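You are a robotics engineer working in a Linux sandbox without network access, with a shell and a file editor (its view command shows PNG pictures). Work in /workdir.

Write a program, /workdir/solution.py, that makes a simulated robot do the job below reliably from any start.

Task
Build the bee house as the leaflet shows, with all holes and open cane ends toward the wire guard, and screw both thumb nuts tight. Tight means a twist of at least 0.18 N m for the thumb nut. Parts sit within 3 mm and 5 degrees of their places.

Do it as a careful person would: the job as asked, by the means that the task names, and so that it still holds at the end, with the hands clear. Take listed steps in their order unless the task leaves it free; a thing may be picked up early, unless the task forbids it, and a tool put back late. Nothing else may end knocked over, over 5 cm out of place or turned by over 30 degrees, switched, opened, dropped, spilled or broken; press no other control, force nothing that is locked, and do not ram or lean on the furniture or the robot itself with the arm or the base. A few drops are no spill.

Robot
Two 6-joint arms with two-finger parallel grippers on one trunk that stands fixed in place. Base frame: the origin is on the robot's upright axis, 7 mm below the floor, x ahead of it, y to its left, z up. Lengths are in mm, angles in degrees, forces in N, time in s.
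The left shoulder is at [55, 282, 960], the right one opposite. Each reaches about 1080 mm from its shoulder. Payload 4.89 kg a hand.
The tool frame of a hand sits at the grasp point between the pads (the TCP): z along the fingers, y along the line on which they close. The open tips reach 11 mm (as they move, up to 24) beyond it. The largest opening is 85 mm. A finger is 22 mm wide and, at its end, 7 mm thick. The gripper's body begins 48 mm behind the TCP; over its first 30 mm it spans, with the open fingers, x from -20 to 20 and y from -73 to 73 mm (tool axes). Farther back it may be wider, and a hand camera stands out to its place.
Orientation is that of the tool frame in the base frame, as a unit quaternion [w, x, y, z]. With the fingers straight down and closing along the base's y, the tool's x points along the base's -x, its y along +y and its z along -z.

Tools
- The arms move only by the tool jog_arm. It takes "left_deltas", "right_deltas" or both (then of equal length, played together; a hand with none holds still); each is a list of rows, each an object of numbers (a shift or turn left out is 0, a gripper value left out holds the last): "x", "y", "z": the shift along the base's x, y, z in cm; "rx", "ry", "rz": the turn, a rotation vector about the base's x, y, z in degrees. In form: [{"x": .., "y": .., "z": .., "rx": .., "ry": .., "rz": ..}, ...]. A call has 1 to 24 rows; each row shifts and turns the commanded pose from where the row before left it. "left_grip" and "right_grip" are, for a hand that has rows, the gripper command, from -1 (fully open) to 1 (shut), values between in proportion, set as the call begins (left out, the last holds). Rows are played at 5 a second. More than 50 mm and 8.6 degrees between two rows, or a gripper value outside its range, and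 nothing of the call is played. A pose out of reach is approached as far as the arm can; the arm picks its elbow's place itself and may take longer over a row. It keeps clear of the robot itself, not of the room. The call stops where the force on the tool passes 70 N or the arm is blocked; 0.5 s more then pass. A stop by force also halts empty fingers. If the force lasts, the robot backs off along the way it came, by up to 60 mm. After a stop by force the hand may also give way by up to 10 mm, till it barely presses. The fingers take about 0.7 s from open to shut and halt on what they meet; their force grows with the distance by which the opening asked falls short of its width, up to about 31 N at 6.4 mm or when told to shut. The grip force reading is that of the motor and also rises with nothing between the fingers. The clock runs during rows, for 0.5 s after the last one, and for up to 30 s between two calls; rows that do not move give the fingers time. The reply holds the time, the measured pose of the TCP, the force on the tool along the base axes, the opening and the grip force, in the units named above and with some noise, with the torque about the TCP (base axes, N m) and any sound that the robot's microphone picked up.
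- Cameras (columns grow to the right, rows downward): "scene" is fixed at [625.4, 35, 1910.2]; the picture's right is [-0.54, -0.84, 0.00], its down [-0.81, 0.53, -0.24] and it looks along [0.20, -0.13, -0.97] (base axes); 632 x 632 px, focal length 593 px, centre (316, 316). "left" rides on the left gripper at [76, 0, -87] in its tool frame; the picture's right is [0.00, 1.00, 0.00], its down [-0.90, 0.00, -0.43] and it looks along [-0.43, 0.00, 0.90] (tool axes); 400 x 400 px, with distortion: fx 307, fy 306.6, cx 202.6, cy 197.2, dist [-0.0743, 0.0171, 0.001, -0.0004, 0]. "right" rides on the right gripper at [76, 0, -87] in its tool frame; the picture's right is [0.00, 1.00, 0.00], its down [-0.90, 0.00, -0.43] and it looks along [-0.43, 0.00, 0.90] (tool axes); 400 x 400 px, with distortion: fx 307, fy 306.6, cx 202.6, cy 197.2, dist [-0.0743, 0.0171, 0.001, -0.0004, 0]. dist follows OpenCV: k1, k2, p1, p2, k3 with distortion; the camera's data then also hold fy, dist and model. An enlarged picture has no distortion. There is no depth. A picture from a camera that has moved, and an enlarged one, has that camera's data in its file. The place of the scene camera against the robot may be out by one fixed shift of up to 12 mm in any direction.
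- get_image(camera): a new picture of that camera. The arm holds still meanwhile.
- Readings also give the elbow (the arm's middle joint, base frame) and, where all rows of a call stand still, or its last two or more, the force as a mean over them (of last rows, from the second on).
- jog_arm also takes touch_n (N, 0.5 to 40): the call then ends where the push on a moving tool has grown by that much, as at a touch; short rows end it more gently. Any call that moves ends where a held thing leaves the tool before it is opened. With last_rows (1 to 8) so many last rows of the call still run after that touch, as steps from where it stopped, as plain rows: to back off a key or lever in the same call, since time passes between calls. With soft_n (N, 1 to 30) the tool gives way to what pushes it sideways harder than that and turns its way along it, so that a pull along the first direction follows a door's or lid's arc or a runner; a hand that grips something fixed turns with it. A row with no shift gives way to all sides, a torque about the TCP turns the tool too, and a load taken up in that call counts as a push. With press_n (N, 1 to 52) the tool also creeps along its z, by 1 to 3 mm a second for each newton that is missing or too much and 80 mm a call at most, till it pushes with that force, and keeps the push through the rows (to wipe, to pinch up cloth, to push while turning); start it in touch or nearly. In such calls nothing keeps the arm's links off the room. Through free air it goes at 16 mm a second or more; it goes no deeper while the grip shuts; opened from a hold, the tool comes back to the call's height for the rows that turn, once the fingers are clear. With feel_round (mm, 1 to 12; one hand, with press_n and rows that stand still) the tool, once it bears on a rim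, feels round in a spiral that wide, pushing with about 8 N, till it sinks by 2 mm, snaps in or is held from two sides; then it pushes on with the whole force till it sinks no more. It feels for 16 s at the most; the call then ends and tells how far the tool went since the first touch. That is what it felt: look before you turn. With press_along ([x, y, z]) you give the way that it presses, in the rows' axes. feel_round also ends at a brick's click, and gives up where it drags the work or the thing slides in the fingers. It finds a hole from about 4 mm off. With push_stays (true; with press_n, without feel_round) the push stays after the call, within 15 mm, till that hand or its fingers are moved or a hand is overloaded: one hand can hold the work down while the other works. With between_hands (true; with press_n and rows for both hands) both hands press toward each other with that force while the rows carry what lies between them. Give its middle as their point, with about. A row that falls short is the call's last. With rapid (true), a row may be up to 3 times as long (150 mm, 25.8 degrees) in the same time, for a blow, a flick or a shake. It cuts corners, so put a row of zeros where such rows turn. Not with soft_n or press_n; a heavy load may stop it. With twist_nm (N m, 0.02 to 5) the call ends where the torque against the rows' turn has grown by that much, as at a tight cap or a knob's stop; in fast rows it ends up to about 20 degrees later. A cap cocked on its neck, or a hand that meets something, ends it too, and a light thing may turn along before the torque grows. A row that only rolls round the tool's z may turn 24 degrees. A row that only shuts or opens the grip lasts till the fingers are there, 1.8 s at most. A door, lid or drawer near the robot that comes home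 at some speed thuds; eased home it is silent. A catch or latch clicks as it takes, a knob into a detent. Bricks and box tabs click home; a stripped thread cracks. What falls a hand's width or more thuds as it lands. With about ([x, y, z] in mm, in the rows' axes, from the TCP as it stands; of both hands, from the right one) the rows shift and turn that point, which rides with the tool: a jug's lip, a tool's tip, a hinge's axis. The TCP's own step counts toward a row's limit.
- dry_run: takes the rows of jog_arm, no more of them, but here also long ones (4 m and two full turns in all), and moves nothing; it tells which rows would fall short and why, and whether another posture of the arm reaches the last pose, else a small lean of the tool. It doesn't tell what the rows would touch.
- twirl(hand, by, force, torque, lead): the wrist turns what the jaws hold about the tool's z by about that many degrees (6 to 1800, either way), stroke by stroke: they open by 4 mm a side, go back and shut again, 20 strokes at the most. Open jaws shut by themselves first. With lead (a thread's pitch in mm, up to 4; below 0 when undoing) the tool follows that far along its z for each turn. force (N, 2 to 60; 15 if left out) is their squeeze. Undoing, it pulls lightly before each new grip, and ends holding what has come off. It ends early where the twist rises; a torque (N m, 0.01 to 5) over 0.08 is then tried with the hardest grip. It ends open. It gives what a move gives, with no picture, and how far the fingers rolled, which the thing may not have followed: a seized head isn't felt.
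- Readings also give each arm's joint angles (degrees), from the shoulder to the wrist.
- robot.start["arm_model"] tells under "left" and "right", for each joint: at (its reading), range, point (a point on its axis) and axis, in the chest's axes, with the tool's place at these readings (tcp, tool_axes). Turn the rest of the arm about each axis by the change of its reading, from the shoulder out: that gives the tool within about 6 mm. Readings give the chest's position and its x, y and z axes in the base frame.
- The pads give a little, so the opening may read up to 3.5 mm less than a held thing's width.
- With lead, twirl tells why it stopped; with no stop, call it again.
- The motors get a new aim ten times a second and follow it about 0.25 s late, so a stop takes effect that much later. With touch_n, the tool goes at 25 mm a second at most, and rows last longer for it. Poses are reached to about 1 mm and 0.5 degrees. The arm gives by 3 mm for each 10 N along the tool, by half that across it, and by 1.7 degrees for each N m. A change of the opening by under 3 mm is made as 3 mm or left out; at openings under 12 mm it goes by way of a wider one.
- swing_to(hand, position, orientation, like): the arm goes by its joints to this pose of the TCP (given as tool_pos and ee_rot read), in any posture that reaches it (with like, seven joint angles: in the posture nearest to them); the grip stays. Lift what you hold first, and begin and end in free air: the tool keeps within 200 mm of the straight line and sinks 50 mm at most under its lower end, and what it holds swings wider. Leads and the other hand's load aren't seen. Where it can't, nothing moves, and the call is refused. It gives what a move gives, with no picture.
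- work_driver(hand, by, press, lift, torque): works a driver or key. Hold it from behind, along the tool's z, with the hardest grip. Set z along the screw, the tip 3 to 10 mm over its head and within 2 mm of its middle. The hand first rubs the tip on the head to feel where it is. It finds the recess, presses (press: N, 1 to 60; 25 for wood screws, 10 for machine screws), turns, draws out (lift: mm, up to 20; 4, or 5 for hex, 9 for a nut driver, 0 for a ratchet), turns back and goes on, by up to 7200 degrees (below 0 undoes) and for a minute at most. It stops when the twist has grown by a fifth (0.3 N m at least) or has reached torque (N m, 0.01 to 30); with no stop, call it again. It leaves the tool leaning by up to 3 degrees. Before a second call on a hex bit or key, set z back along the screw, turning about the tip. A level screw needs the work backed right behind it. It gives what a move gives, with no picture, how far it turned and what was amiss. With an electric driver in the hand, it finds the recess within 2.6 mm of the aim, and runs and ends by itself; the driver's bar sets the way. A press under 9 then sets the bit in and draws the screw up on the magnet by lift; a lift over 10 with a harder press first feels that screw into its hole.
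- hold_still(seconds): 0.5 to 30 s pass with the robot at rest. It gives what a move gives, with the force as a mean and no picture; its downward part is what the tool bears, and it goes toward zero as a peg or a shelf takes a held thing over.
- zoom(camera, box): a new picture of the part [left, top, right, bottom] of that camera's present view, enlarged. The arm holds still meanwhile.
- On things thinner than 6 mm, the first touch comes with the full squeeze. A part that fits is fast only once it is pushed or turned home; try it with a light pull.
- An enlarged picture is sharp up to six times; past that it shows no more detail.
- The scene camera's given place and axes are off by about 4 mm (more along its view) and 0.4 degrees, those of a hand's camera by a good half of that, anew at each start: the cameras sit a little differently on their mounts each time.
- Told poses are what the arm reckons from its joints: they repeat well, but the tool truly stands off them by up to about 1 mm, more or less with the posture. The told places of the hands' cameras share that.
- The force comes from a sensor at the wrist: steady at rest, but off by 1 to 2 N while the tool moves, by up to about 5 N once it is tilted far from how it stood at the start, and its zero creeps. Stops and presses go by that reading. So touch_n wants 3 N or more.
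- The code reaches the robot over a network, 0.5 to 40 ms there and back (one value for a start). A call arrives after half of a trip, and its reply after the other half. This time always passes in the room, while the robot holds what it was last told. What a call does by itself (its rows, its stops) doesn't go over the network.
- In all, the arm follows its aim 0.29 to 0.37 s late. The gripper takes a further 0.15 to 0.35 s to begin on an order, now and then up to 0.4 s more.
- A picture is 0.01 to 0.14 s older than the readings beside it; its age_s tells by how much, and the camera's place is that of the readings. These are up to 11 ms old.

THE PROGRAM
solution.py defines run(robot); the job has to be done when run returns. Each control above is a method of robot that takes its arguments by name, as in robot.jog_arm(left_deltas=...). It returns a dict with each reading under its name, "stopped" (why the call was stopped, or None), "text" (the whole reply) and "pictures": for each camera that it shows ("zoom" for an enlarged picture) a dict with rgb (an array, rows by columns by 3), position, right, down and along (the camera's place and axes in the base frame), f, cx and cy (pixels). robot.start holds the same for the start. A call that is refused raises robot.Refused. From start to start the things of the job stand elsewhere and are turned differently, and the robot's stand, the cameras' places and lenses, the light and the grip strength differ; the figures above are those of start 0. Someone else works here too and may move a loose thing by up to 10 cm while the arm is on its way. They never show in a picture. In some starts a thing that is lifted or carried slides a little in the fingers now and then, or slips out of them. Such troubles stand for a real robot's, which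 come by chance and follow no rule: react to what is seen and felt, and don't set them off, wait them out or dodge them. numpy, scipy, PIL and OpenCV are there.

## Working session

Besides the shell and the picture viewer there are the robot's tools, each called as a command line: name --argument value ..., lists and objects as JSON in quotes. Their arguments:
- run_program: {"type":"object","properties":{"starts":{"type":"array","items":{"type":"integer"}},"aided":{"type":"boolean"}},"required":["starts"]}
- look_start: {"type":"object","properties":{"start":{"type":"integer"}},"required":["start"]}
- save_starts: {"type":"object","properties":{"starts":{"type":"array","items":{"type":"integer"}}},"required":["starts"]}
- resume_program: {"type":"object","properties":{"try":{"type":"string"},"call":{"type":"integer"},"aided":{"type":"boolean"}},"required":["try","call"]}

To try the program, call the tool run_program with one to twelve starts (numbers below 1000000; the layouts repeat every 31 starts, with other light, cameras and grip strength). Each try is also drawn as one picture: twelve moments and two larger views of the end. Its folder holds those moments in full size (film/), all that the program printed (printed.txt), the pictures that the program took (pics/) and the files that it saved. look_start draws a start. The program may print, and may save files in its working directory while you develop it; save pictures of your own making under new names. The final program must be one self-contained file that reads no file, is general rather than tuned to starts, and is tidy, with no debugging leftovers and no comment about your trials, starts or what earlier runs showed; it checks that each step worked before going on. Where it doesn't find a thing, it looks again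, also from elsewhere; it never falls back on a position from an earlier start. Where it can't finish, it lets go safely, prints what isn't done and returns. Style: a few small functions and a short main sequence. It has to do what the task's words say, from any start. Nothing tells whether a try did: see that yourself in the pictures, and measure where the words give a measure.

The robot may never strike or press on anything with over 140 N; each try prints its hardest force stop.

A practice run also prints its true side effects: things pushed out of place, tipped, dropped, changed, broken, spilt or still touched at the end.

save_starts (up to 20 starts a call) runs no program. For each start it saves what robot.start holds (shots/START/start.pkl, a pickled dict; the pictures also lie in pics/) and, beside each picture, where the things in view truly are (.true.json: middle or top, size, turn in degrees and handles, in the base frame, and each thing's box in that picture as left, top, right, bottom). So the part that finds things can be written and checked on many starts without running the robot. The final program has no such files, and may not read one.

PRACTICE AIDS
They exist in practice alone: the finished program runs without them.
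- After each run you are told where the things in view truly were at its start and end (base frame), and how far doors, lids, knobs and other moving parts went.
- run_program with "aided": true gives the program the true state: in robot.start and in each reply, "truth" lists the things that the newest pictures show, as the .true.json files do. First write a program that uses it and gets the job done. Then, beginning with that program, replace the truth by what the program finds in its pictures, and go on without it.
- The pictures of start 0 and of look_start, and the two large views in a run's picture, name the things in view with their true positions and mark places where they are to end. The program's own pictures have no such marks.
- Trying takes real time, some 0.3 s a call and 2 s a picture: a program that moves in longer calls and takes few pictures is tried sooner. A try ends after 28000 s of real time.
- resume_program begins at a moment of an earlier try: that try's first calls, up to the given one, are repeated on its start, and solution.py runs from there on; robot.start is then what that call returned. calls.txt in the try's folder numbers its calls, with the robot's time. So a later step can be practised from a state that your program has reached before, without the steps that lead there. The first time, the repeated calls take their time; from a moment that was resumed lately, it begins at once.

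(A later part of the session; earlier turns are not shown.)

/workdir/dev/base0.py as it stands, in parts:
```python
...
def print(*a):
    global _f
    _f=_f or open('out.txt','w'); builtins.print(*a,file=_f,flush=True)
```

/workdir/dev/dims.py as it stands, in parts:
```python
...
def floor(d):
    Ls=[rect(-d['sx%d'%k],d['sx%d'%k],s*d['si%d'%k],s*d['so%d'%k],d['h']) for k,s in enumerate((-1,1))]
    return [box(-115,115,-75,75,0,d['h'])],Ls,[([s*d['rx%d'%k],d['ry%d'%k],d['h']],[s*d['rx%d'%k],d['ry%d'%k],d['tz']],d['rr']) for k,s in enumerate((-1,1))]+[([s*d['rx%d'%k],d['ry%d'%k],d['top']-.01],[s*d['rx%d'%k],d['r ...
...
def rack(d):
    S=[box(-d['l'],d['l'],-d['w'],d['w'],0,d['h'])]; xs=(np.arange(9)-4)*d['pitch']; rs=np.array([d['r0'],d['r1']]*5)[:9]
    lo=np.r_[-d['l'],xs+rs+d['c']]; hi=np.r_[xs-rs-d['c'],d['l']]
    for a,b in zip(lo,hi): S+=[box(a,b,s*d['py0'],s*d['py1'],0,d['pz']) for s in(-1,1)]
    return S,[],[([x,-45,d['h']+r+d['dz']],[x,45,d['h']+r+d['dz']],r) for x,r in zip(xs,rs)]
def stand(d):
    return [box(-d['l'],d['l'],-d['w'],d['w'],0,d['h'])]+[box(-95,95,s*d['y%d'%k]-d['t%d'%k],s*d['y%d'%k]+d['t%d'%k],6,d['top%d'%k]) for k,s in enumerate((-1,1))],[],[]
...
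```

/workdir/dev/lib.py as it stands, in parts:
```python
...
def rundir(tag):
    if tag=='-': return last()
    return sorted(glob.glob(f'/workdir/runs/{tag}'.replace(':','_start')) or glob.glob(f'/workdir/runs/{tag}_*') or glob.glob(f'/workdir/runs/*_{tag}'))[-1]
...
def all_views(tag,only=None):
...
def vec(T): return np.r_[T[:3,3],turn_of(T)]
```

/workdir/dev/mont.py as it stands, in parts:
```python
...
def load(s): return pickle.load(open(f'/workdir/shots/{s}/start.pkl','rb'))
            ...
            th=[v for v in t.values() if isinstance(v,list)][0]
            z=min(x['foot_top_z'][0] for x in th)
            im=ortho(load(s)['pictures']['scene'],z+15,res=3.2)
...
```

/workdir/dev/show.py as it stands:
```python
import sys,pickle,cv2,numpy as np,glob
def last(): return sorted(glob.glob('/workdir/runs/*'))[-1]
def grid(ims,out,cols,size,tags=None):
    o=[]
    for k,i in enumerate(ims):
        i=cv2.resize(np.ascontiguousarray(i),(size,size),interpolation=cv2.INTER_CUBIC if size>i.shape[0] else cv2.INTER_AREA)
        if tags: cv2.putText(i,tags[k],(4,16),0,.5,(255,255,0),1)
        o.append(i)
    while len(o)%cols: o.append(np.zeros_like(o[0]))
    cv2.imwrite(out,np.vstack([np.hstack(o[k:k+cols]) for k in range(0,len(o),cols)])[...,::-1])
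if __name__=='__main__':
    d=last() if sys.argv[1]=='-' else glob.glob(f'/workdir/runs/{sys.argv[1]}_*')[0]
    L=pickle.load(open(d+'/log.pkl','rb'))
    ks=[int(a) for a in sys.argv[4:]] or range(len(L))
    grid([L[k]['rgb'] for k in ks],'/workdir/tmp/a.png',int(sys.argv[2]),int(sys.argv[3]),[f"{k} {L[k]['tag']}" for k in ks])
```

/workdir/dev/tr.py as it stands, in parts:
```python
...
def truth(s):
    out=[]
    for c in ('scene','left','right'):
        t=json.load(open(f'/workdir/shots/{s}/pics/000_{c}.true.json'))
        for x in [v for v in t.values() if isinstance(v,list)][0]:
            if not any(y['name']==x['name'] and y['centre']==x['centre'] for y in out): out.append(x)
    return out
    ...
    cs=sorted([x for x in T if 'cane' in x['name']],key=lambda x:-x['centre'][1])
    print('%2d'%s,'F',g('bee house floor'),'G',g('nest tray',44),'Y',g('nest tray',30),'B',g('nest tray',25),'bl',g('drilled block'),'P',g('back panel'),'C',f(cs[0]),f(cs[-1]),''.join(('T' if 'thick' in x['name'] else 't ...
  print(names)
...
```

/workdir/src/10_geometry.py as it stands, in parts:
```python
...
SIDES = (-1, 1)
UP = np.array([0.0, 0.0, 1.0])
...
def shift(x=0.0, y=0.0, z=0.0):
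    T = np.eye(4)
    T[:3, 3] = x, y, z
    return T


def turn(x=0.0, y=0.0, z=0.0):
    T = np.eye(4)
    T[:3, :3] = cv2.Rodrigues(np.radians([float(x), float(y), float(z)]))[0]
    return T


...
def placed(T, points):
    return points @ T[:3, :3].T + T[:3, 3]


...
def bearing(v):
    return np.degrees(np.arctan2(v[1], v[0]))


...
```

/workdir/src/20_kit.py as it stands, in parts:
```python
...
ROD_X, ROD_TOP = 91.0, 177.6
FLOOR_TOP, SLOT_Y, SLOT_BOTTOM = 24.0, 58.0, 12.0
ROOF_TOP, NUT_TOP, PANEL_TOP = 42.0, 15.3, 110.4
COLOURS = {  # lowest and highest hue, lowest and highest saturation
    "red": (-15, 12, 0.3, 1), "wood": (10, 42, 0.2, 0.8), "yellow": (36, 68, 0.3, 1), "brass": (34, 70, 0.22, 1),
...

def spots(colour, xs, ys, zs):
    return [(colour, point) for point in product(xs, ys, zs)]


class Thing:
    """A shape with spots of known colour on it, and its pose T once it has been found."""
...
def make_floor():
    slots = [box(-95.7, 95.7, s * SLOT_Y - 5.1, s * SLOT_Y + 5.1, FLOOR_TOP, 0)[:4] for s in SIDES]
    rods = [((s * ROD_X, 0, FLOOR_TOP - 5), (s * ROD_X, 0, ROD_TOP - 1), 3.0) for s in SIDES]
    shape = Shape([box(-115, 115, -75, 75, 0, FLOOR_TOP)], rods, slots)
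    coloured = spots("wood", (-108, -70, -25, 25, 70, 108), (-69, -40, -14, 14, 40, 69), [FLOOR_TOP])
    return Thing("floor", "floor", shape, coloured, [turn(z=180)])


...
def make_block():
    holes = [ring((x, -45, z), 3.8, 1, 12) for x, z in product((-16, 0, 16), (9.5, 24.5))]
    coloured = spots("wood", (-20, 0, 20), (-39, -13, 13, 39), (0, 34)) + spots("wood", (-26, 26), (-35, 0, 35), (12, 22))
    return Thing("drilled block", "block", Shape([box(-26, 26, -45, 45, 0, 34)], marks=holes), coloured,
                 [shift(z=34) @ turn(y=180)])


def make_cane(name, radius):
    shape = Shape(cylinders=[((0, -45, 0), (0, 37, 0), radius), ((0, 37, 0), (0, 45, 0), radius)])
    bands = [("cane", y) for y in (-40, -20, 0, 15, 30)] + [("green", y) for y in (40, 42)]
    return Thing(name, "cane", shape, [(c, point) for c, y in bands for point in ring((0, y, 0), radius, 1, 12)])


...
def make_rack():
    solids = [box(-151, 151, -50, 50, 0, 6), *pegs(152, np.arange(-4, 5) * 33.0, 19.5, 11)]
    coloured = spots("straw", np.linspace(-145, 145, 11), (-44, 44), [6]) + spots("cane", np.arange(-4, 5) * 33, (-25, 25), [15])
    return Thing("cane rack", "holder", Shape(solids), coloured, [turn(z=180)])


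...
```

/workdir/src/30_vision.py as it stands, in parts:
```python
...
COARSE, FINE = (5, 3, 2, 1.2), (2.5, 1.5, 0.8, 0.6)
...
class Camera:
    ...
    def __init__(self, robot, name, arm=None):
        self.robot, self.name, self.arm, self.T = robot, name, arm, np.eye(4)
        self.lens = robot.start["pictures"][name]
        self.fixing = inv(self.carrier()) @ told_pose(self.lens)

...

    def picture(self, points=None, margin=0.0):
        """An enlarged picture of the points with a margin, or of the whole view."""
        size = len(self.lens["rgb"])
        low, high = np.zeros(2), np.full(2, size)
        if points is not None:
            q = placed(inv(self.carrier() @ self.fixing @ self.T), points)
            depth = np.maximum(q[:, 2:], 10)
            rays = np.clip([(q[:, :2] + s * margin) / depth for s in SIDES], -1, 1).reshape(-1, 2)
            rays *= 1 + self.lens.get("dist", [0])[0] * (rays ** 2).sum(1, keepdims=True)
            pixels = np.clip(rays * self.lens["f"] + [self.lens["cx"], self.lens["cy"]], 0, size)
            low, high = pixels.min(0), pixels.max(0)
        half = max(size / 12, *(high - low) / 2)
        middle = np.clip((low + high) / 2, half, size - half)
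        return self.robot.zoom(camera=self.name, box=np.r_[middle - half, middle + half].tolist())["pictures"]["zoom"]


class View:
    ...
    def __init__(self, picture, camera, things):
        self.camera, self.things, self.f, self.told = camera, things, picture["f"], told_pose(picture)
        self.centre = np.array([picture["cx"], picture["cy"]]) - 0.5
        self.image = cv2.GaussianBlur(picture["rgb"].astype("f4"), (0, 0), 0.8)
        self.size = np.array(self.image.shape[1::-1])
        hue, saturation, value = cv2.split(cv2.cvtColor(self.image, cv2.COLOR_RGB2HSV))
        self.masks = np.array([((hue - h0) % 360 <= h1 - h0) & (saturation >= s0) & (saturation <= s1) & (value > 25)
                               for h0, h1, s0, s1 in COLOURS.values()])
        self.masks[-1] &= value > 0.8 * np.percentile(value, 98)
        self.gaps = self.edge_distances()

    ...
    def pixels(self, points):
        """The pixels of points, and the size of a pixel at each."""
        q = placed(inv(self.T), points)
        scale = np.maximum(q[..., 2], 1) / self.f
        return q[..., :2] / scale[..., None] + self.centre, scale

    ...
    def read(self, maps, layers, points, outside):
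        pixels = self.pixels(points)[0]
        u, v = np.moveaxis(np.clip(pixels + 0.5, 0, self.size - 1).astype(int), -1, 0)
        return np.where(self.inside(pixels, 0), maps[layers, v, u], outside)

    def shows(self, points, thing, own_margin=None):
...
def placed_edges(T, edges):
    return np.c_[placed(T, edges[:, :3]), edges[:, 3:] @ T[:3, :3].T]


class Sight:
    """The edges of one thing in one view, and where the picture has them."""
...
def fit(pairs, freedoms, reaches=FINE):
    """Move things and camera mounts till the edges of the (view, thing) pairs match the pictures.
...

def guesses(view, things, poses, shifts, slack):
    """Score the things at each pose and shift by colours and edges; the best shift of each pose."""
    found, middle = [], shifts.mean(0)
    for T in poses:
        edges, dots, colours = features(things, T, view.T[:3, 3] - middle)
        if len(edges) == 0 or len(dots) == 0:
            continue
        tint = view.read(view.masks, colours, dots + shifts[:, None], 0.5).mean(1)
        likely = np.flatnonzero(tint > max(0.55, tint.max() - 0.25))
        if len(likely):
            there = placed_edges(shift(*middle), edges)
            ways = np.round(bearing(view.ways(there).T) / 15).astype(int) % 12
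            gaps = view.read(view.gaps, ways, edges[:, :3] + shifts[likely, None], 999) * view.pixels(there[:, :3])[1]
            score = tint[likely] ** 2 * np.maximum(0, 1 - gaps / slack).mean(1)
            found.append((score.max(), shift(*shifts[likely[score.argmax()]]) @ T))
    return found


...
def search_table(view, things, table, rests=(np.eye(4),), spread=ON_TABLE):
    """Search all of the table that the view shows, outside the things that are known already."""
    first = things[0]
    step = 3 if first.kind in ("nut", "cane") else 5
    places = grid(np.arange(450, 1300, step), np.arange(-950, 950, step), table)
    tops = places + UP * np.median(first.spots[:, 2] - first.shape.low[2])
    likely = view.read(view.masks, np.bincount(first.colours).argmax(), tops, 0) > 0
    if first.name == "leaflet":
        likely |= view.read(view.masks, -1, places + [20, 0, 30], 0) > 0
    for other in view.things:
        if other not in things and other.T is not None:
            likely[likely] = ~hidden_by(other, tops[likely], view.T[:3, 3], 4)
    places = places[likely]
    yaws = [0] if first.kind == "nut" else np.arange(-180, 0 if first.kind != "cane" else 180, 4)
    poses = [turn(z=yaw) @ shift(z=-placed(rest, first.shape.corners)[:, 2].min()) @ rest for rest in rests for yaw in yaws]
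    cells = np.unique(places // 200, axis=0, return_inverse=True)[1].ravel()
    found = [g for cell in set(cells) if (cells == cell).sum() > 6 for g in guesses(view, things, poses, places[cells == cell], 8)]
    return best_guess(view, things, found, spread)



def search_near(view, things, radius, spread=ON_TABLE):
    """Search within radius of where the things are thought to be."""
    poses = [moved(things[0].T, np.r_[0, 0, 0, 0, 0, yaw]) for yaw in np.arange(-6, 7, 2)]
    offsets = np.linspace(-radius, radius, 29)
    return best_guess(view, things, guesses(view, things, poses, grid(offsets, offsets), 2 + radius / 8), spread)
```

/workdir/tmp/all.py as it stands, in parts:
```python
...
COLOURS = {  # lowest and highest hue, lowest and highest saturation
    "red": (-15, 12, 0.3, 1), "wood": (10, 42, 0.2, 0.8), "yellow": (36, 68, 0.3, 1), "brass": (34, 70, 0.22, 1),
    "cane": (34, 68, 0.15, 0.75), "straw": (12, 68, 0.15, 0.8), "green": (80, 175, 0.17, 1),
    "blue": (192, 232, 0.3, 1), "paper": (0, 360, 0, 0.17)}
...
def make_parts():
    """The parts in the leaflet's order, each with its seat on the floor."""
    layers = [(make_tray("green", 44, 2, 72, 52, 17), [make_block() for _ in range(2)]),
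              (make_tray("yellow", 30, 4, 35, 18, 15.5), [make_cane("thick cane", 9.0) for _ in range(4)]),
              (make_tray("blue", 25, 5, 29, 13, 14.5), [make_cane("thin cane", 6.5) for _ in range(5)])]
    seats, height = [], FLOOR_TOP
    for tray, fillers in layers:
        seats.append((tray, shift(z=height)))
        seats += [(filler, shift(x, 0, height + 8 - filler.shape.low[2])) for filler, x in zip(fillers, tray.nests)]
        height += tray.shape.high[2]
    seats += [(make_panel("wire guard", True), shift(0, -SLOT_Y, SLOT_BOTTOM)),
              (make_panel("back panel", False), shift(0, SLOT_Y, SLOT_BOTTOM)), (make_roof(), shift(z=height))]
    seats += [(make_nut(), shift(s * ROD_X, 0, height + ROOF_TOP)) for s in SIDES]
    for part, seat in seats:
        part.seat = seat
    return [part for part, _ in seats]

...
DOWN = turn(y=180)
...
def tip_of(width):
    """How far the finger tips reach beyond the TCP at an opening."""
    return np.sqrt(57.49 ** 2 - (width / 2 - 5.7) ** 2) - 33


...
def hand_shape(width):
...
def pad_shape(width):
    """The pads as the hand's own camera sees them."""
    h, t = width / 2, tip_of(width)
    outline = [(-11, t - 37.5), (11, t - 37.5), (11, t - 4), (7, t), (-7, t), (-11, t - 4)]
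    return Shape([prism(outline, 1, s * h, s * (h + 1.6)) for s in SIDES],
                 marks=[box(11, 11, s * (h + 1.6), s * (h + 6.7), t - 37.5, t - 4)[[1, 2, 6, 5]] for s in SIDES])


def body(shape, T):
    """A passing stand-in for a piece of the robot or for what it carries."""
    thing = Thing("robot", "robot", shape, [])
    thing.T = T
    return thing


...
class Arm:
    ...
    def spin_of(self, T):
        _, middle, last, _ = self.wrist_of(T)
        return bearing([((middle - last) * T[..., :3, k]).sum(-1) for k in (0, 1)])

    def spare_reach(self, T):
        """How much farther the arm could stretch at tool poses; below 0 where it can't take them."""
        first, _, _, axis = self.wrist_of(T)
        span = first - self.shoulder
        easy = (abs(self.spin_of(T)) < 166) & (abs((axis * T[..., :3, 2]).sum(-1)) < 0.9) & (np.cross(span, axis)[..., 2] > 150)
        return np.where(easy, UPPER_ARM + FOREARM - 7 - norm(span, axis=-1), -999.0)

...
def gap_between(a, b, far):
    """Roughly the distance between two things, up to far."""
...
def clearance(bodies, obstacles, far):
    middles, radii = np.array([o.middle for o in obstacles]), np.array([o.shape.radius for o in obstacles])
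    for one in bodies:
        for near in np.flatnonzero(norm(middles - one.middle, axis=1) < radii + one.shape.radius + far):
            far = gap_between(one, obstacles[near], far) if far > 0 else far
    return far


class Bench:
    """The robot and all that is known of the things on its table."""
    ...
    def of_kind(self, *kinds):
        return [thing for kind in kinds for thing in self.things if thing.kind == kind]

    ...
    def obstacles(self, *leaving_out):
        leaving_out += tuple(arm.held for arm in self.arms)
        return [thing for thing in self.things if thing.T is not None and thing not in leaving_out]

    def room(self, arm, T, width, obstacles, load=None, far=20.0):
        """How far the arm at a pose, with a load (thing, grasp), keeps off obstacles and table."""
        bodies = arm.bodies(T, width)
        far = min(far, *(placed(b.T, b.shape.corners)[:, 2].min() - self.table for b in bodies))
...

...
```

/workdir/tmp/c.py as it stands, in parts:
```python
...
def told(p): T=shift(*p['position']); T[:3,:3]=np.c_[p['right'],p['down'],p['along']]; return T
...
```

View /workdir/tmp/b.png

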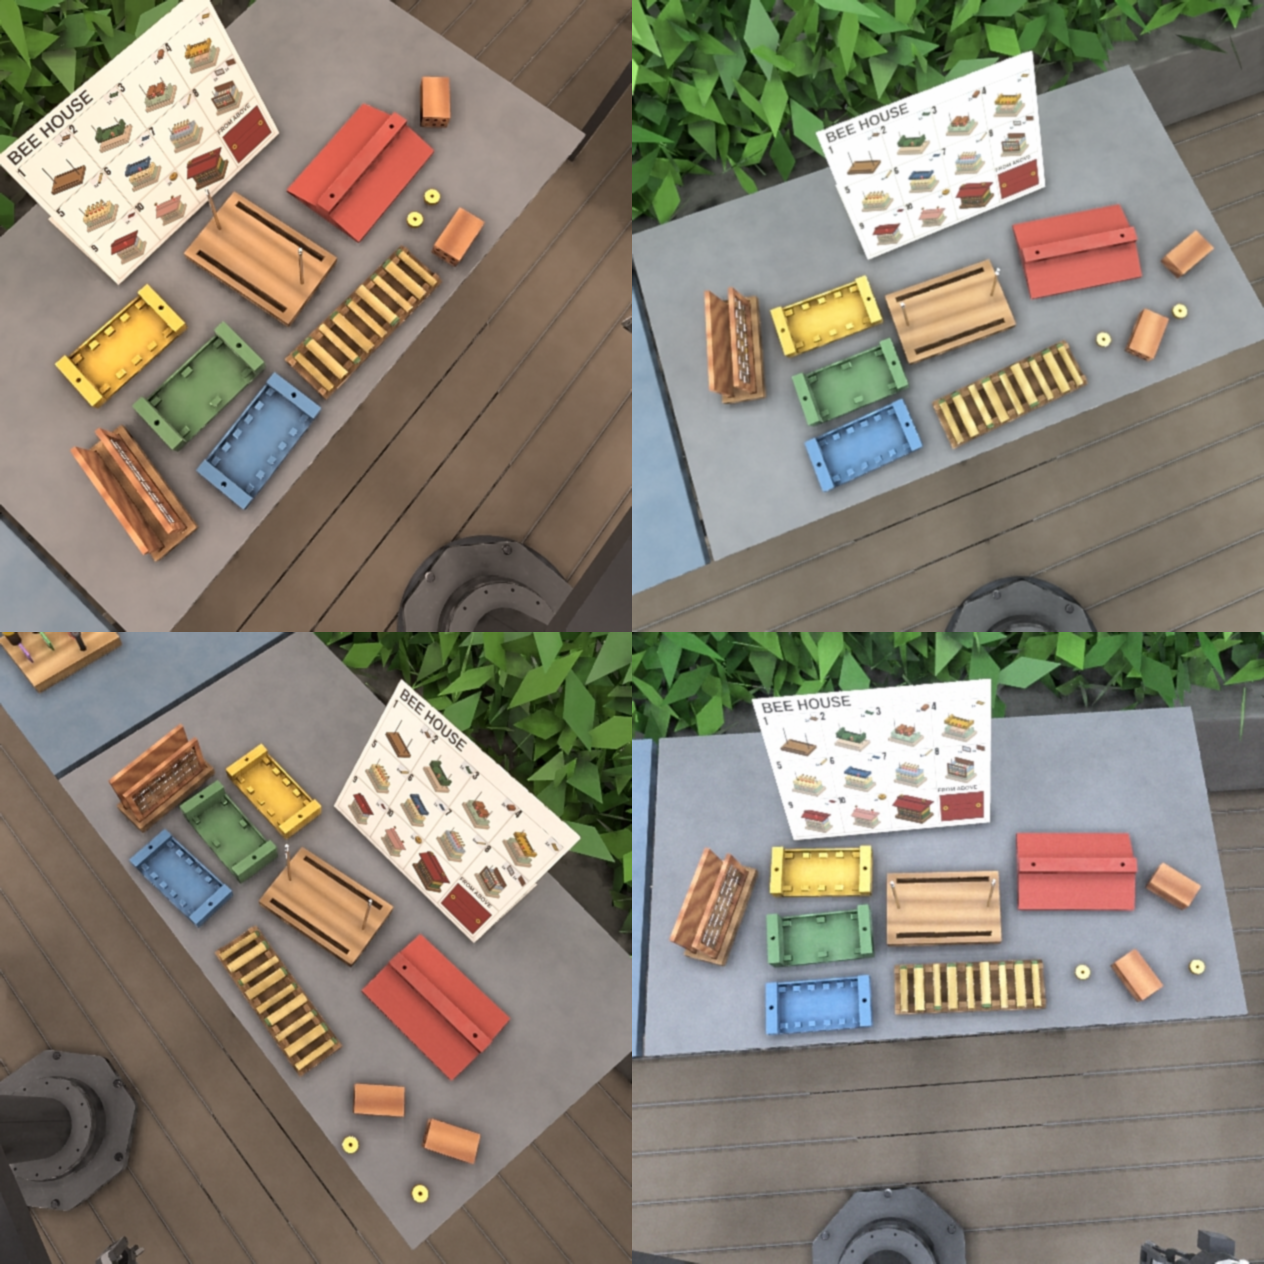

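```bash
cd /workdir && export OMP_NUM_THREADS=1 OPENBLAS_NUM_THREADS=1 && python - <<'E'
p='src/30_vision.py'; s=open(p).read()
s=s.replace('''        self.lens = robot.start["pictures"][name]
''','''        self.lens, self.cast = robot.start["pictures"][name], None
''')
s=s.replace('''    def picture(self, points=None''','''    def balanced(self, image):
        """The image less the colour cast that the grey table showed in the first one."""
        if self.cast is None:
            colours = image[::4, ::4].reshape(-1, 3)
            greys = colours[(colours.min(1) > 0.72 * colours.max(1)) & (colours.max(1) < 235)]
            self.cast = np.median(greys[greys[:, 2] >= np.percentile(greys[:, 2], 65)], axis=0)
        return image * (self.cast.mean() / self.cast)

    def picture(self, points=None''')
s=s.replace("cv2.cvtColor(self.image, cv2.COLOR_RGB2HSV)","cv2.cvtColor(camera.balanced(self.image), cv2.COLOR_RGB2HSV)")
s=s.replace('''            there = placed_edges(shift(*middle), edges)
            ways = np.round(bearing(view.ways(there).T) / 15).astype(int) % 12
            gaps = view.read(view.gaps, ways, edges[:, :3] + shifts[likely, None], 999) * view.pixels(there[:, :3])[1]
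            score = tint[likely] ** 2 * np.maximum(0, 1 - gaps / slack).mean(1)
''','''            score = tint[likely] ** 2 * edge_score(view, edges, shifts[likely], slack)
''')
s=s.replace('''def guesses(''','''def edge_score(view, edges, shifts, slack):
    """For each shift, how well the edges lie within slack of like edges in the picture."""
    there = placed_edges(shift(*shifts.mean(0)), edges)
    ways = np.round(bearing(view.ways(there).T) / 15).astype(int) % 12
    gaps = view.read(view.gaps, ways, edges[:, :3] + shifts[:, None], 999) * view.pixels(there[:, :3])[1]
    return np.maximum(0, 1 - gaps / slack).mean(1)


def guesses(''')
open(p,'w').write(s)
E
cat > tmp/cal.py <<'E'
import sys; sys.path.insert(0,'dev')
from lib import *
NAMES={'floor':'bee house floor','green tray':'nest tray','yellow tray':'nest tray','blue tray':'nest tray','thick cane':'thick bamboo cane','thin cane':'thin bamboo cane'}
for s in eval(sys.argv[1]):
    tag=f'011:{s}'; b,V,TR=all_views(tag)
    if s==31: print({x['name'] for x in TR})
    txt=open(rundir(tag)+'/out.txt').read().split('\n')
    tz=np.median([x['foot_top_z'][0] for x in TR if x['name']=='nest tray'])
    out=''
    for k,arm in enumerate(b.arms):
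        W=V[13+7*k:20+7*k]; refs=[W[0],*W[4:6]]; pads=W[1:4]; cam=arm.camera
        P=[]
        for v in pads:
            v.things=[]; P.append((v,body(pad_shape(v.w),v.tool)))
        shifts=np.array(list(product(range(-9,10),repeat=3)))
        score=sum(edge_score(v,placed_edges(p.T,Sight(v,p).edges),shifts,1.5) for v,p in P)
        cam.T=shift(*-shifts[score.argmax()]@v.told[:3,:3])
        mount=lambda:vec(cam.fixing@cam.T@inv(cam.fixing))
        h2=fit(P,[([cam],None,np.array([1,1,1,.1,.1,.1]))],(.7,.5,.4)); B=mount()
        ln=[l for l in txt if 'ref '+arm.name in l][0]; ref=[t for t in b.things if ' '+t.name+' [' in ln][0]
        for t in b.things: t.T=None
        ref.T=np.eye(4); search_table(V[0],[ref],740)
        res=[]
        for flip in (0,180):
            ref.T=ref.T@turn(z=flip); m=search_near(refs[0],[ref],35,np.array([8,8,10,.001,.001,6])); res.append((m,ref.T))
        ref.T=max(res,key=lambda x:x[0])[1]; z0=ref.T[2,3]-tz
        F=[([cam],None,np.array([1,1,1,.3,.3,.3])),([ref],shift(*ref.middle),np.array([8,8,10,.001,.001,6]))]
        fit([(v,ref) for v in refs],F[1:],COARSE)
        h=fit([(v,ref) for v in refs]+P,F,(.9,.7,.6,.5))
        A=mount(); z1=ref.T[2,3]-tz
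        print(s,arm.name[0],'pads %.2f %.2f all %.2f'%(score.max()/3,h2.mean(),h.mean()),A,'z %.1f %.1f'%(z0,z1),cam.cast,flush=True)
    # colour statistics with true places
    used=[]
    for t in b.things:
        t.T=None
        for x in TR:
            if NAMES.get(t.name,t.name).split()[-1] in x['name'] and abs(x['size'][2]-(t.shape.high-t.shape.low)[2])<1.6 and x not in used:
                used.append(x); t.T=shift(*x['centre'])@turn(z=x['yaw'])@shift(*-t.shape.middle); break
    known=[t for t in b.things if t.T is not None]; big=b.of_kind('tray','floor','roof'); T0=[t.T for t in big]
    search_near(V[0],big,35,np.array([8,8,15,.5,.5,.5])); b.scene.T=inv(V[0].told)@T0[0]@inv(big[0].T)@V[0].told
    for t,T in zip(big,T0): t.T=T
    h=fit([(v,t) for v in V[:13] for t in big],[([b.scene],None,np.array([9,9,9,.5,.5,.5]))],COARSE); print('   scene',vec(b.scene.T),h.mean(),b.scene.cast)
    C=[]
    for v in V:
        if not v.things: continue
        hsv=cv2.cvtColor(v.camera.balanced(v.image),cv2.COLOR_RGB2HSV)
        for t in known:
            p=placed(t.T,t.spots); sh=v.shows(p,t,-.5); px=v.pixels(p[sh])[0].round().astype(int)
            C+=[(t.kind+':'+list(COLOURS)[c],s,v.i,*hsv[y,x]) for c,(x,y) in zip(t.colours[sh],px)]
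    pickle.dump((C,[t.T for t in b.things],[b.scene.T]+[a.camera.T for a in b.arms]),open(f'tmp/cal{s}.pkl','wb'))
E
python tmp/cal.py "range(31,37)" > tmp/o1 2>&1 & python tmp/cal.py "range(37,43)" > tmp/o2 2>&1; wait; cat tmp/o1 tmp/o2; python - <<'E'
import pickle,numpy as np
np.set_printoptions(suppress=True,precision=2,linewidth=200)
C=sum([pickle.load(open(f'/workdir/tmp/cal{s}.pkl','rb'))[0] for s in range(31,43)],[])
for k in sorted({c[0] for c in C}):
    a=np.array([c[3:] for c in C if c[0]==k]); a[:,0]=(a[:,0]+60)%360-60
    print('%-12s'%k,len(a),*[np.percentile(a[:,i],[3,10,50,90,97]).round(2 if i==1 else 0) for i in range(3)])
E
```

```text
{'thin bamboo cane', 'nest tray', 'thick bamboo cane', 'bee house floor', 'drilled block', 'back panel'}
31 l pads 0.76 0.95 all 0.89 [ 1.26 -3.41 -2.43  0.1   0.16  0.07] z -0.5 -0.6 [140.45 146.62 145.42]
31 r pads 0.77 0.91 all 0.83 [ 0.7   2.74 -0.14  0.05 -0.12 -0.23] z -0.1 -0.0 [156.91 153.56 150.62]
Traceback (most recent call last):
ValueError: not enough values to unpack (expected 2, got 0)

During handling of the above exception, another exception occurred:

Traceback (most recent call last):
  File "/workdir/tmp/cal.py", line 40, in <module>
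    search_near(V[0],big,35,np.array([8,8,15,.5,.5,.5])); b.scene.T=inv(V[0].told)@T0[0]@inv(big[0].T)@V[0].told
    ~~~~~~~~~~~^^^^^^^^^^^^^^^^^^^^^^^^^^^^^^^^^^^^^^^^^
  File "/workdir/tmp/all.py", line 566, in search_near
    return best_guess(view, things, guesses(view, things, poses, grid(offsets, offsets), 2 + radius / 8), spread)
                                    ~~~~~~~^^^^^^^^^^^^^^^^^^^^^^^^^^^^^^^^^^^^^^^^^^^^^^^^^^^^^^^^^^^^^
  File "/workdir/tmp/all.py", line 502, in guesses
    edges, dots, colours = features(things, T, view.T[:3, 3] - middle)
                           ~~~~~~~~^^^^^^^^^^^^^^^^^^^^^^^^^^^^^^^^^^^
  File "/workdir/tmp/all.py", line 481, in features
    edges = np.vstack([placed_edges(t.T, t.shape.contours(placed(inv(t.T), eye))) for t in things])
                                                                 ~~~^^^^^
numpy.linalg.LinAlgError: 0-dimensional array given. Array must be at least two-dimensional
37 l pads 0.84 0.92 all 0.87 [-0.89  0.13  1.27  0.19  0.24 -0.19] z 0.1 -0.2 [131.59 135.96 140.47]
37 r pads 0.80 0.92 all 0.91 [ 0.45 -0.23 -3.55 -0.03  0.02  0.16] z -0.3 -0.3 [153.56 154.79 157.6 ]
Traceback (most recent call last):
ValueError: not enough values to unpack (expected 2, got 0)

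During handling of the above exception, another exception occurred:

Traceback (most recent call last):
  File "/workdir/tmp/cal.py", line 40, in <module>
    search_near(V[0],big,35,np.array([8,8,15,.5,.5,.5])); b.scene.T=inv(V[0].told)@T0[0]@inv(big[0].T)@V[0].told
    ~~~~~~~~~~~^^^^^^^^^^^^^^^^^^^^^^^^^^^^^^^^^^^^^^^^^
  File "/workdir/tmp/all.py", line 566, in search_near
    return best_guess(view, things, guesses(view, things, poses, grid(offsets, offsets), 2 + radius / 8), spread)
                                    ~~~~~~~^^^^^^^^^^^^^^^^^^^^^^^^^^^^^^^^^^^^^^^^^^^^^^^^^^^^^^^^^^^^^
  File "/workdir/tmp/all.py", line 502, in guesses
    edges, dots, colours = features(things, T, view.T[:3, 3] - middle)
                           ~~~~~~~~^^^^^^^^^^^^^^^^^^^^^^^^^^^^^^^^^^^
  File "/workdir/tmp/all.py", line 481, in features
    edges = np.vstack([placed_edges(t.T, t.shape.contours(placed(inv(t.T), eye))) for t in things])
                                                                 ~~~^^^^^
numpy.linalg.LinAlgError: 0-dimensional array given. Array must be at least two-dimensionalTraceback (most recent call last):
  File "<stdin>", line 3, in <module>
FileNotFoundError: [Errno 2] No such file or directory: '/workdir/tmp/cal31.pkl'
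```

```bash
cd /workdir && export OMP_NUM_THREADS=1 OPENBLAS_NUM_THREADS=1 && python - <<'E'
p='tmp/cal.py'; s=open(p).read()
s=s.replace("b.of_kind('tray','floor','roof')","b.of_kind('tray','floor')")
s=s.replace("    C=[]\n","""    C=[]
    for t in b.of_kind('roof','nut')+[b.leaflet]:
        t.T=np.eye(4); m=search_table(V[0],[t],tz)
        if m>.15: known.append(t)
    cs=b.of_kind('cane'); b.rack.T=shift(*np.mean([c.T[:2,3] for c in cs],0),tz)@turn(z=bearing(cs[0].T[:3,0])); known.append(b.rack)
""")
open(p,'w').write(s)
E
cat > tmp/cstat.py <<'E'
import pickle,numpy as np
np.set_printoptions(suppress=True,precision=2,linewidth=200)
C=sum([pickle.load(open(f'/workdir/tmp/cal{s}.pkl','rb'))[0] for s in range(31,43)],[])
for k in sorted({c[0] for c in C}):
    a=np.array([c[3:] for c in C if c[0]==k]); a[:,0]=(a[:,0]+60)%360-60
    print('%-12s'%k,len(a),*[np.percentile(a[:,i],[3,10,50,90,97]).round(2 if i==1 else 0) for i in range(3)])
E
python tmp/cal.py "range(31,37)" > tmp/o1 2>&1 & python tmp/cal.py "range(37,43)" > tmp/o2 2>&1; wait; tail -qn 18 tmp/o1 tmp/o2 | cut -c1-130; python tmp/cstat.py 2>&1 | tail -20
```

```text
31 l pads 0.76 0.95 all 0.89 [ 1.26 -3.41 -2.43  0.1   0.16  0.07] z -0.5 -0.6 [140.45 146.62 145.42]
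31 r pads 0.77 0.91 all 0.83 [ 0.7   2.74 -0.14  0.05 -0.12 -0.23] z -0.1 -0.0 [156.91 153.56 150.62]
   scene [-2.2   0.81  3.37 -0.23  0.31  0.13] 0.8204518430439952 [171.08 171.77 158.93]
32 l pads 0.80 0.95 all 0.88 [ 0.69 -0.25 -1.65  0.08 -0.11 -0.03] z -0.8 -0.4 [147.55 156.44 161.33]
32 r pads 0.84 0.96 all 0.92 [0.19 1.17 4.32 0.03 0.15 0.18] z -0.5 -0.5 [139.79 146.4  150.21]
   scene [ 8.01  6.37  2.75 -0.1  -0.04 -0.06] 0.8370284387695879 [163.9  151.08 143.3 ]
33 l pads 0.73 0.91 all 0.86 [-1.39  1.63 -1.06 -0.2  -0.07  0.14] z 0.1 0.4 [114.63 119.85 128.94]
33 r pads 0.82 0.92 all 0.89 [ 1.09  1.83 -5.52 -0.14  0.06  0.05] z -0.8 -0.7 [114.11 117.22 124.04]
   scene [3.78 8.09 7.19 0.44 0.04 0.07] 0.8395115569123419 [190.72 200.53 212.23]
34 l pads 0.75 0.93 all 0.88 [-0.67 -1.61 -0.18 -0.09  0.05  0.26] z 0.3 0.3 [146.3  158.71 157.73]
34 r pads 0.76 0.95 all 0.97 [ 6.3   1.66 -2.62  0.45  0.06  0.07] z -0.2 -0.3 [144.74 142.19 135.35]
   scene [-2.17 -8.75  5.33 -0.48 -0.82 -0.46] 0.8006570580754557 [175.97 179.73 173.58]
35 l pads 0.75 0.95 all 0.91 [ 0.32 -1.61 -3.12  0.07 -0.14  0.08] z -0.6 -0.6 [142.51 151.77 157.73]
35 r pads 0.83 0.93 all 0.89 [-0.09  1.12 -0.77  0.02  0.11  0.18] z 0.3 -0.1 [142.05 150.24 158.07]
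   scene [-0.32 -5.08  8.43 -0.28 -0.11 -0.32] 0.8672415749461023 [167.07 169.78 179.45]
36 l pads 0.72 0.91 all 0.85 [-4.99 -0.64  4.87 -0.05  0.11  0.05] z 0.5 0.2 [129.52 131.86 134.09]
36 r pads 0.75 0.93 all 0.89 [ 1.85 -1.36 -3.37  0.01  0.19  0.14] z 0.6 0.4 [143.99 147.21 151.23]
   scene [-0.32  1.82  6.89  0.43 -0.39  0.2 ] 0.8620430107526882 [142.32 148.62 149.34]
37 l pads 0.84 0.92 all 0.87 [-0.89  0.13  1.27  0.19  0.24 -0.19] z 0.1 -0.2 [131.59 135.96 140.47]
37 r pads 0.80 0.92 all 0.91 [ 0.45 -0.23 -3.55 -0.03  0.02  0.16] z -0.3 -0.3 [153.56 154.79 157.6 ]
   scene [ 7.89  3.9   8.47 -0.04 -0.2  -0.21] 0.7866051776543339 [162.97 167.51 170.72]
38 l pads 0.83 0.92 all 0.85 [-2.68  1.05 -1.94 -0.11 -0.26  0.14] z 0.7 0.7 [128.   129.55 128.57]
38 r pads 0.82 0.95 all 0.88 [ 2.2   2.22 -1.88 -0.22 -0.08 -0.02] z 0.8 0.6 [133.09 136.09 135.35]
   scene [  0.22 -10.62   4.75  -0.22   0.16  -0.06] 0.8214885835722052 [159.24 165.91 168.19]
39 l pads 0.70 0.91 all 0.84 [ 1.34 -0.48 -1.19 -0.45  0.07 -0.16] z -0.2 -0.4 [107.7  106.41 107.78]
39 r pads 0.82 0.94 all 0.90 [-1.96  1.18 -1.9   0.01 -0.24 -0.08] z -1.1 -0.8 [109.36 107.51 108.99]
   scene [-7.64 -4.36 15.13 -0.16  0.32  0.17] 0.8813684990996716 [145.86 140.5  137.43]
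40 l pads 0.84 0.95 all 0.88 [-1.47 -0.14  0.62  0.14  0.09  0.09] z 0.0 0.0 [147.31 158.81 173.59]
40 r pads 0.85 0.95 all 0.90 [-1.7  -1.13  4.49  0.25 -0.22  0.07] z -0.1 -0.0 [132.3  142.04 156.21]
   scene [-7.22  3.39  9.07  0.16  0.49  0.29] 0.8304752572268496 [163.3  170.84 182.44]
41 l pads 0.84 0.93 all 0.87 [ 2.   -1.92 -0.27  0.21 -0.12  0.08] z -0.2 -0.2 [130.48 135.25 140.7 ]
41 r pads 0.75 0.91 all 0.86 [-3.73  1.66  0.2   0.05 -0.18  0.03] z 0.0 -0.3 [159.45 169.41 182.42]
   scene [-1.93 -3.04 -2.46 -0.3  -0.11 -0.14] 0.8458829621957535 [147.27 156.2  163.  ]
42 l pads 0.83 0.94 all 0.91 [-0.52 -1.19 -0.48  0.1  -0.03  0.14] z -0.6 -0.6 [126.1  137.31 146.78]
42 r pads 0.73 0.95 all 0.91 [-0.19 -1.57 -0.07  0.13  0.3  -0.05] z 0.4 -0.1 [134.78 147.29 158.95]
   scene [ 4.5   1.69  1.17 -0.24  0.02 -0.25] 0.8596370769985286 [132.94 141.11 149.11]
block:wood   2143 [20. 21. 24. 26. 29.] [0.37 0.41 0.5  0.52 0.54] [ 90. 114. 199. 255. 269.]
cane:cane    24411 [34. 36. 40. 43. 49.] [0.32 0.37 0.45 0.53 0.56] [ 76. 106. 196. 254. 268.]
cane:green   10545 [ 36.  42.  73.  99. 102.] [0.23 0.27 0.33 0.4  0.45] [ 53.  74. 121. 160. 181.]
floor:wood   3216 [28. 29. 30. 31. 32.] [0.37 0.4  0.43 0.45 0.46] [148. 163. 199. 243. 262.]
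holder:paper 996 [ -2.  24.  35.  57. 271.] [0.01 0.03 0.09 0.11 0.12] [178. 199. 241. 268. 269.]
holder:straw 969 [27. 28. 29. 32. 36.] [0.39 0.42 0.45 0.48 0.5 ] [ 83.  98. 132. 170. 187.]
nut:brass    1011 [41. 42. 52. 58. 73.] [0.29 0.35 0.48 0.69 0.73] [161. 179. 258. 269. 269.]
panel:wood   848 [20. 22. 24. 28. 30.] [0.34 0.42 0.51 0.56 0.57] [ 94. 108. 156. 247. 264.]
roof:red     1016 [3. 5. 6. 6. 7.] [0.45 0.53 0.57 0.59 0.59] [167. 175. 205. 241. 267.]
tray:blue    2008 [207. 208. 209. 211. 212.] [0.39 0.4  0.42 0.44 0.45] [144. 158. 189. 225. 241.]
tray:green   1528 [106. 108. 110. 113. 123.] [0.26 0.27 0.29 0.31 0.31] [117. 129. 158. 191. 205.]
tray:yellow  1307 [41. 42. 44. 54. 56.] [0.47 0.52 0.62 0.66 0.66] [201. 214. 249. 268. 269.]
```

```bash
cd /workdir && export OMP_NUM_THREADS=1 OPENBLAS_NUM_THREADS=1 && python - <<'E'
p='src/20_kit.py'; s=open(p).read()
a=s.index('COLOURS = {'); b=s.index('\n\n\ndef spots')
s=s[:a]+'''COLOURS = {  # the ranges of hue, of saturation and of brightness against the table's
    "red": (-12, 14, 0.33, 1, 0.3, 9), "wood": (14, 36, 0.25, 0.72, 0.36, 9), "yellow": (37, 64, 0.36, 1, 0.3, 9),
    "brass": (35, 82, 0.2, 1, 0.3, 9), "cane": (33, 60, 0.22, 0.66, 0.3, 9), "green": (60, 155, 0.15, 1, 0.2, 9),
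    "blue": (192, 228, 0.26, 1, 0.3, 9), "paper": (0, 360, 0, 0.19, 1.12, 9), "dark": (0, 360, 0, 1, 0, 0.36)}'''+s[b:]
s=s.replace('spots("straw"','spots("wood"').replace('''[("cane", y) for y in (-40, -20, 0, 15, 30)] + [("green", y) for y in (40, 42)]''','''[("cane", y) for y in (-41, -20, 0, 15, 30)] + [("green", 41)]''')
s=s.replace('''    return Thing("drilled block"''','''    coloured += spots("dark", (-16, 0, 16), [-45], (9.5, 24.5)) + spots("wood", (-16, 0, 16), [45], (9.5, 24.5))
    return Thing("drilled block"''')
open(p,'w').write(s)
p='src/30_vision.py'; s=open(p).read()
s=s.replace('''        return image * (self.cast.mean() / self.cast)''','''        return image / self.cast''').replace('"""The image less the colour cast that the grey table showed in the first one."""','"""The image as a multiple of the grey that the table showed in the first one."""')
a=s.index('        self.masks = np.array'); b=s.index('        self.gaps =')
s=s[:a]+'''        self.masks = np.array([((hue - h0) % 360 <= h1 - h0) & (saturation >= s0) & (saturation <= s1)
                               & (value >= v0) & (value <= v1) for h0, h1, s0, s1, v0, v1 in COLOURS.values()])
'''+s[b:]
s=s.replace('view.read(view.masks, -1, places','view.read(view.masks, first.colours[0], places')
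open(p,'w').write(s)
E
cat > src/60_plan.py <<'E'

# ------------------------------------------------------------------------------------ planning

PICK_RISE, PANEL_DROP = 45.0, 5.0


class Grasp:
    """A tool pose G in a part's frame, the part's width there and how awkward the hold is."""

    def __init__(self, tips, facing, lean, width, cost):
        tips = np.add(tips, 11 * abs(np.sin(np.radians(lean))) * UP)
        self.G = shift(*tips) @ turn(z=facing) @ DOWN @ turn(y=lean) @ shift(z=-tip_of(width))
        self.width, self.opening, self.cost = width, max(13, width + 4), cost + (lean / 25) ** 2


def pinches(part):
    """Where the finger tips may go: (place, bearing of the pads' faces, width, cost)."""
    top = part.shape.high[2]
    if part.kind == "tray":
        return [((s * ROD_X, y, max(10, top - 22)), 90, 22, abs(y) / 30) for s in SIDES for y in range(-36, 37, 12)]
    if part.kind == "block":
        return [((0, y, 11), 90, 52, abs(y) / 25) for y in range(-30, 31, 10)]
    if part.kind == "cane":
        return [((0, y, -0.75 * top), 90, 2 * top, abs(y) / 25) for y in range(-27, 28, 9)]
    if part.kind == "panel":
        return [((x, 0, top - depth), 0, 9, (10 + abs(x)) / depth / 3) for x in range(-75, 76, 25) for depth in (8, 20)]
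    if part.kind == "roof":
        return [((x, 0, 29.5), 0, 30, (x / 22) ** 2) for x in range(-45, 46, 15)]
    if part.kind == "nut":
        return [((0, 0, 5), facing, 27.7, 0) for facing in range(0, 180, 30)]
    return [((x, s * 69.2, FLOOR_TOP - 6), 0, 11.6, abs(x) / 80) for s in SIDES for x in range(-70, 71, 35)]


@lru_cache(None)
def grasps_of(part):
    grasps = [Grasp(tips, facing + flip, lean, width, cost) for tips, facing, width, cost in pinches(part)
              for flip, lean in product((0, 180), (0, -12, 12, -24, 24, -36, 36, -48, 48))]
    itself = body(part.shape, np.eye(4))
    return [g for g in grasps if part.kind == "floor" or gap_between(body(hand_shape(round(g.opening)), g.G), itself, 1) >= 1]


def entry_height(part):
    """How far above its seat a part is clear of what it has to go over or between."""
    if part.kind in ("tray", "roof", "nut"):
        return ROD_TOP - part.seat[2, 3]
    return {"block": 36, "cane": 24, "panel": 112}[part.kind]


@lru_cache(None)
def seat_grasps(bench, part):
    """The grasps that leave the fingers room in the house, each with its cost there."""
    house = [body(other.shape, other.seat) for other in bench.parts[:bench.parts.index(part)]]
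    rods, seat, costs = body(bench.floor.shape, np.eye(4)), shift(z=PANEL_DROP * (part.kind == "panel")) @ part.seat, {}
    for grasp in grasps_of(part):
        hand = body(hand_shape(round(grasp.opening)), seat @ grasp.G)
        to_rods = gap_between(rods, hand, 8)
        if to_rods > 3 and clearance([hand], house, 0.2) >= 0.2:
            costs[grasp] = grasp.cost + (8 - to_rods) / 3
    return costs


def strain(arm, poses, rise):
    """The cost of taking tool poses and rising from them; infinite where the arm can't."""
    spare = np.minimum(arm.spare_reach(poses), arm.spare_reach(shift(z=rise) @ poses))
    return np.where(spare > 0, 12 / (6 + abs(spare)) + (arm.spin_of(poses) / 160) ** 2, np.inf)

E
cat >> dev/lib.py <<'E'
def layout(s):
    class R: start=load(s)
    b=Bench(R); TR=truth(s); used=[]
    for t in b.things:
        for x in TR:
            if t.name.split()[-1] in x['name'] and abs(x['size'][2]-(t.shape.high-t.shape.low)[2])<1.6 and x not in used:
                used.append(x); t.T=shift(*x['centre'])@turn(z=x['yaw'])@shift(*-t.shape.middle); break
    C=pickle.load(open(f'/workdir/tmp/coarse{s}.pkl','rb')); D=dict(C)
    off=np.median([t.T[:3,3]-D[t.name][:3,3] for t in b.of_kind('tray','floor') if D[t.name] is not None and t.T is not None],0); b.table=740+off[2]
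    for t in b.things:
        for i,(n,T) in enumerate(C):
            if n==t.name and T is not None and t.T is None: t.T=shift(*off)@T; C[i]=(n,None); break
    cs=[c for c in b.of_kind('cane') if c.T is not None]
    if len(cs)==9: b.rack.T=shift(*np.mean([c.T[:2,3] for c in cs],0),b.table)@turn(z=bearing(cs[0].T[:3,0]))
    g,p=b.of_kind('panel')
    if p.T is not None:
        k=np.sign((b.stand.T[:3,3]-p.T[:3,3])@p.T[:3,1]) if b.stand.T is not None else -1
        g.T=p.T@shift(y=44*k); b.stand.T=p.T@shift(0,22*k,-6)
    for c in cs: c.holder=b.rack
    g.holder=p.holder=b.stand
    for a in b.arms: a.T=a.aim=a.home
    return b
E
cat > tmp/study.py <<'E'
import sys; sys.path.insert(0,'dev')
from lib import *
b0=layout(0); t0=time.time(); SG=[seat_grasps(b0,p) for p in b0.parts]; GR=[grasps_of(p) for p in b0.parts]
print(time.time()-t0,[(len(a),len(g),round(float(min(a.values(),default=-1)),1)) for a,g in zip(SG,GR)])
for s in eval(sys.argv[1]):
    b=layout(s); t0=time.time(); best=None
    PK=[]
    for i,p in enumerate(b.parts):
        if p.T is None: PK.append(None); continue
        G=np.array([g.G for g in GR[i]]); ob=[o for o in b.obstacles(p) if o not in b.parts[:i]]
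        st=np.array([strain(a,p.T@G,PICK_RISE) for a in b.arms])
        for k,j in zip(*np.nonzero(st<99)):
            if b.room(b.arms[k],p.T@G[j],GR[i][j].opening,ob,far=1)<1: st[k,j]=np.inf
        PK.append(st)
    res=[]
    for flip in (0,180):
        F=b.floor.T@turn(z=flip); row=[]; tot=0
        for i,p in enumerate(b.parts):
            if PK[i] is None: row.append('  ?'); continue
            G=np.array([g.G for g in GR[i]]); c=np.array([SG[i].get(g,np.inf) for g in GR[i]])
            st=np.min([[strain(a,F@p.seat@tw@G,entry_height(p)+8)+c for a in b.arms] for tw in (p.twins if p.kind!='block' else p.twins[:1])],0)
            d=(st+PK[i]); k,j=np.unravel_index(d.argmin(),d.shape)
            if d.min()<99: row.append('%s%d'%('LR'[k],min(9,d.min()))+' '); tot+=d.min()
            elif st.min()>99: row.append('XX '); tot+=100
            elif PK[i].min()>99: row.append('PP '); tot+=100
            else: row.append('h'+'lr'[PK[i].min(1).argmin()]+'lr'[st.min(1).argmin()]); tot+=15
        res.append((tot,row))
    print('%2d'%s,'%4d %4d %4d'%(*b.floor.T[:2,3],bearing(b.floor.T[:3,0])),' '.join(min(res)[1]),'%.0fs'%(time.time()-t0),flush=True)
E
python tmp/study.py "range(0,16)" > tmp/o1 2>&1 & python tmp/study.py "range(16,31)" > tmp/o2 2>&1; wait; cat tmp/o1; tail -n 15 tmp/o2
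```

```text
Traceback (most recent call last):
  File "/workdir/tmp/study.py", line 3, in <module>
    b0=layout(0); t0=time.time(); SG=[seat_grasps(b0,p) for p in b0.parts]; GR=[grasps_of(p) for p in b0.parts]
                                      ~~~~~~~~~~~^^^^^^
  File "/workdir/tmp/all.py", line 877, in seat_grasps
    if to_rods > 3 and clearance([hand], house, 0.2) >= 0.2:
                       ~~~~~~~~~^^^^^^^^^^^^^^^^^^^^
  File "/workdir/tmp/all.py", line 734, in clearance
    for near in np.flatnonzero(norm(middles - one.middle, axis=1) < radii + one.shape.radius + far):
                                    ~~~~~~~~^~~~~~~~~~~~
ValueError: operands could not be broadcast together with shapes (0,) (3,) 
Traceback (most recent call last):
  File "/workdir/tmp/study.py", line 3, in <module>
    b0=layout(0); t0=time.time(); SG=[seat_grasps(b0,p) for p in b0.parts]; GR=[grasps_of(p) for p in b0.parts]
                                      ~~~~~~~~~~~^^^^^^
  File "/workdir/tmp/all.py", line 877, in seat_grasps
    if to_rods > 3 and clearance([hand], house, 0.2) >= 0.2:
                       ~~~~~~~~~^^^^^^^^^^^^^^^^^^^^
  File "/workdir/tmp/all.py", line 734, in clearance
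    for near in np.flatnonzero(norm(middles - one.middle, axis=1) < radii + one.shape.radius + far):
                                    ~~~~~~~~^~~~~~~~~~~~
ValueError: operands could not be broadcast together with shapes (0,) (3,) 
```

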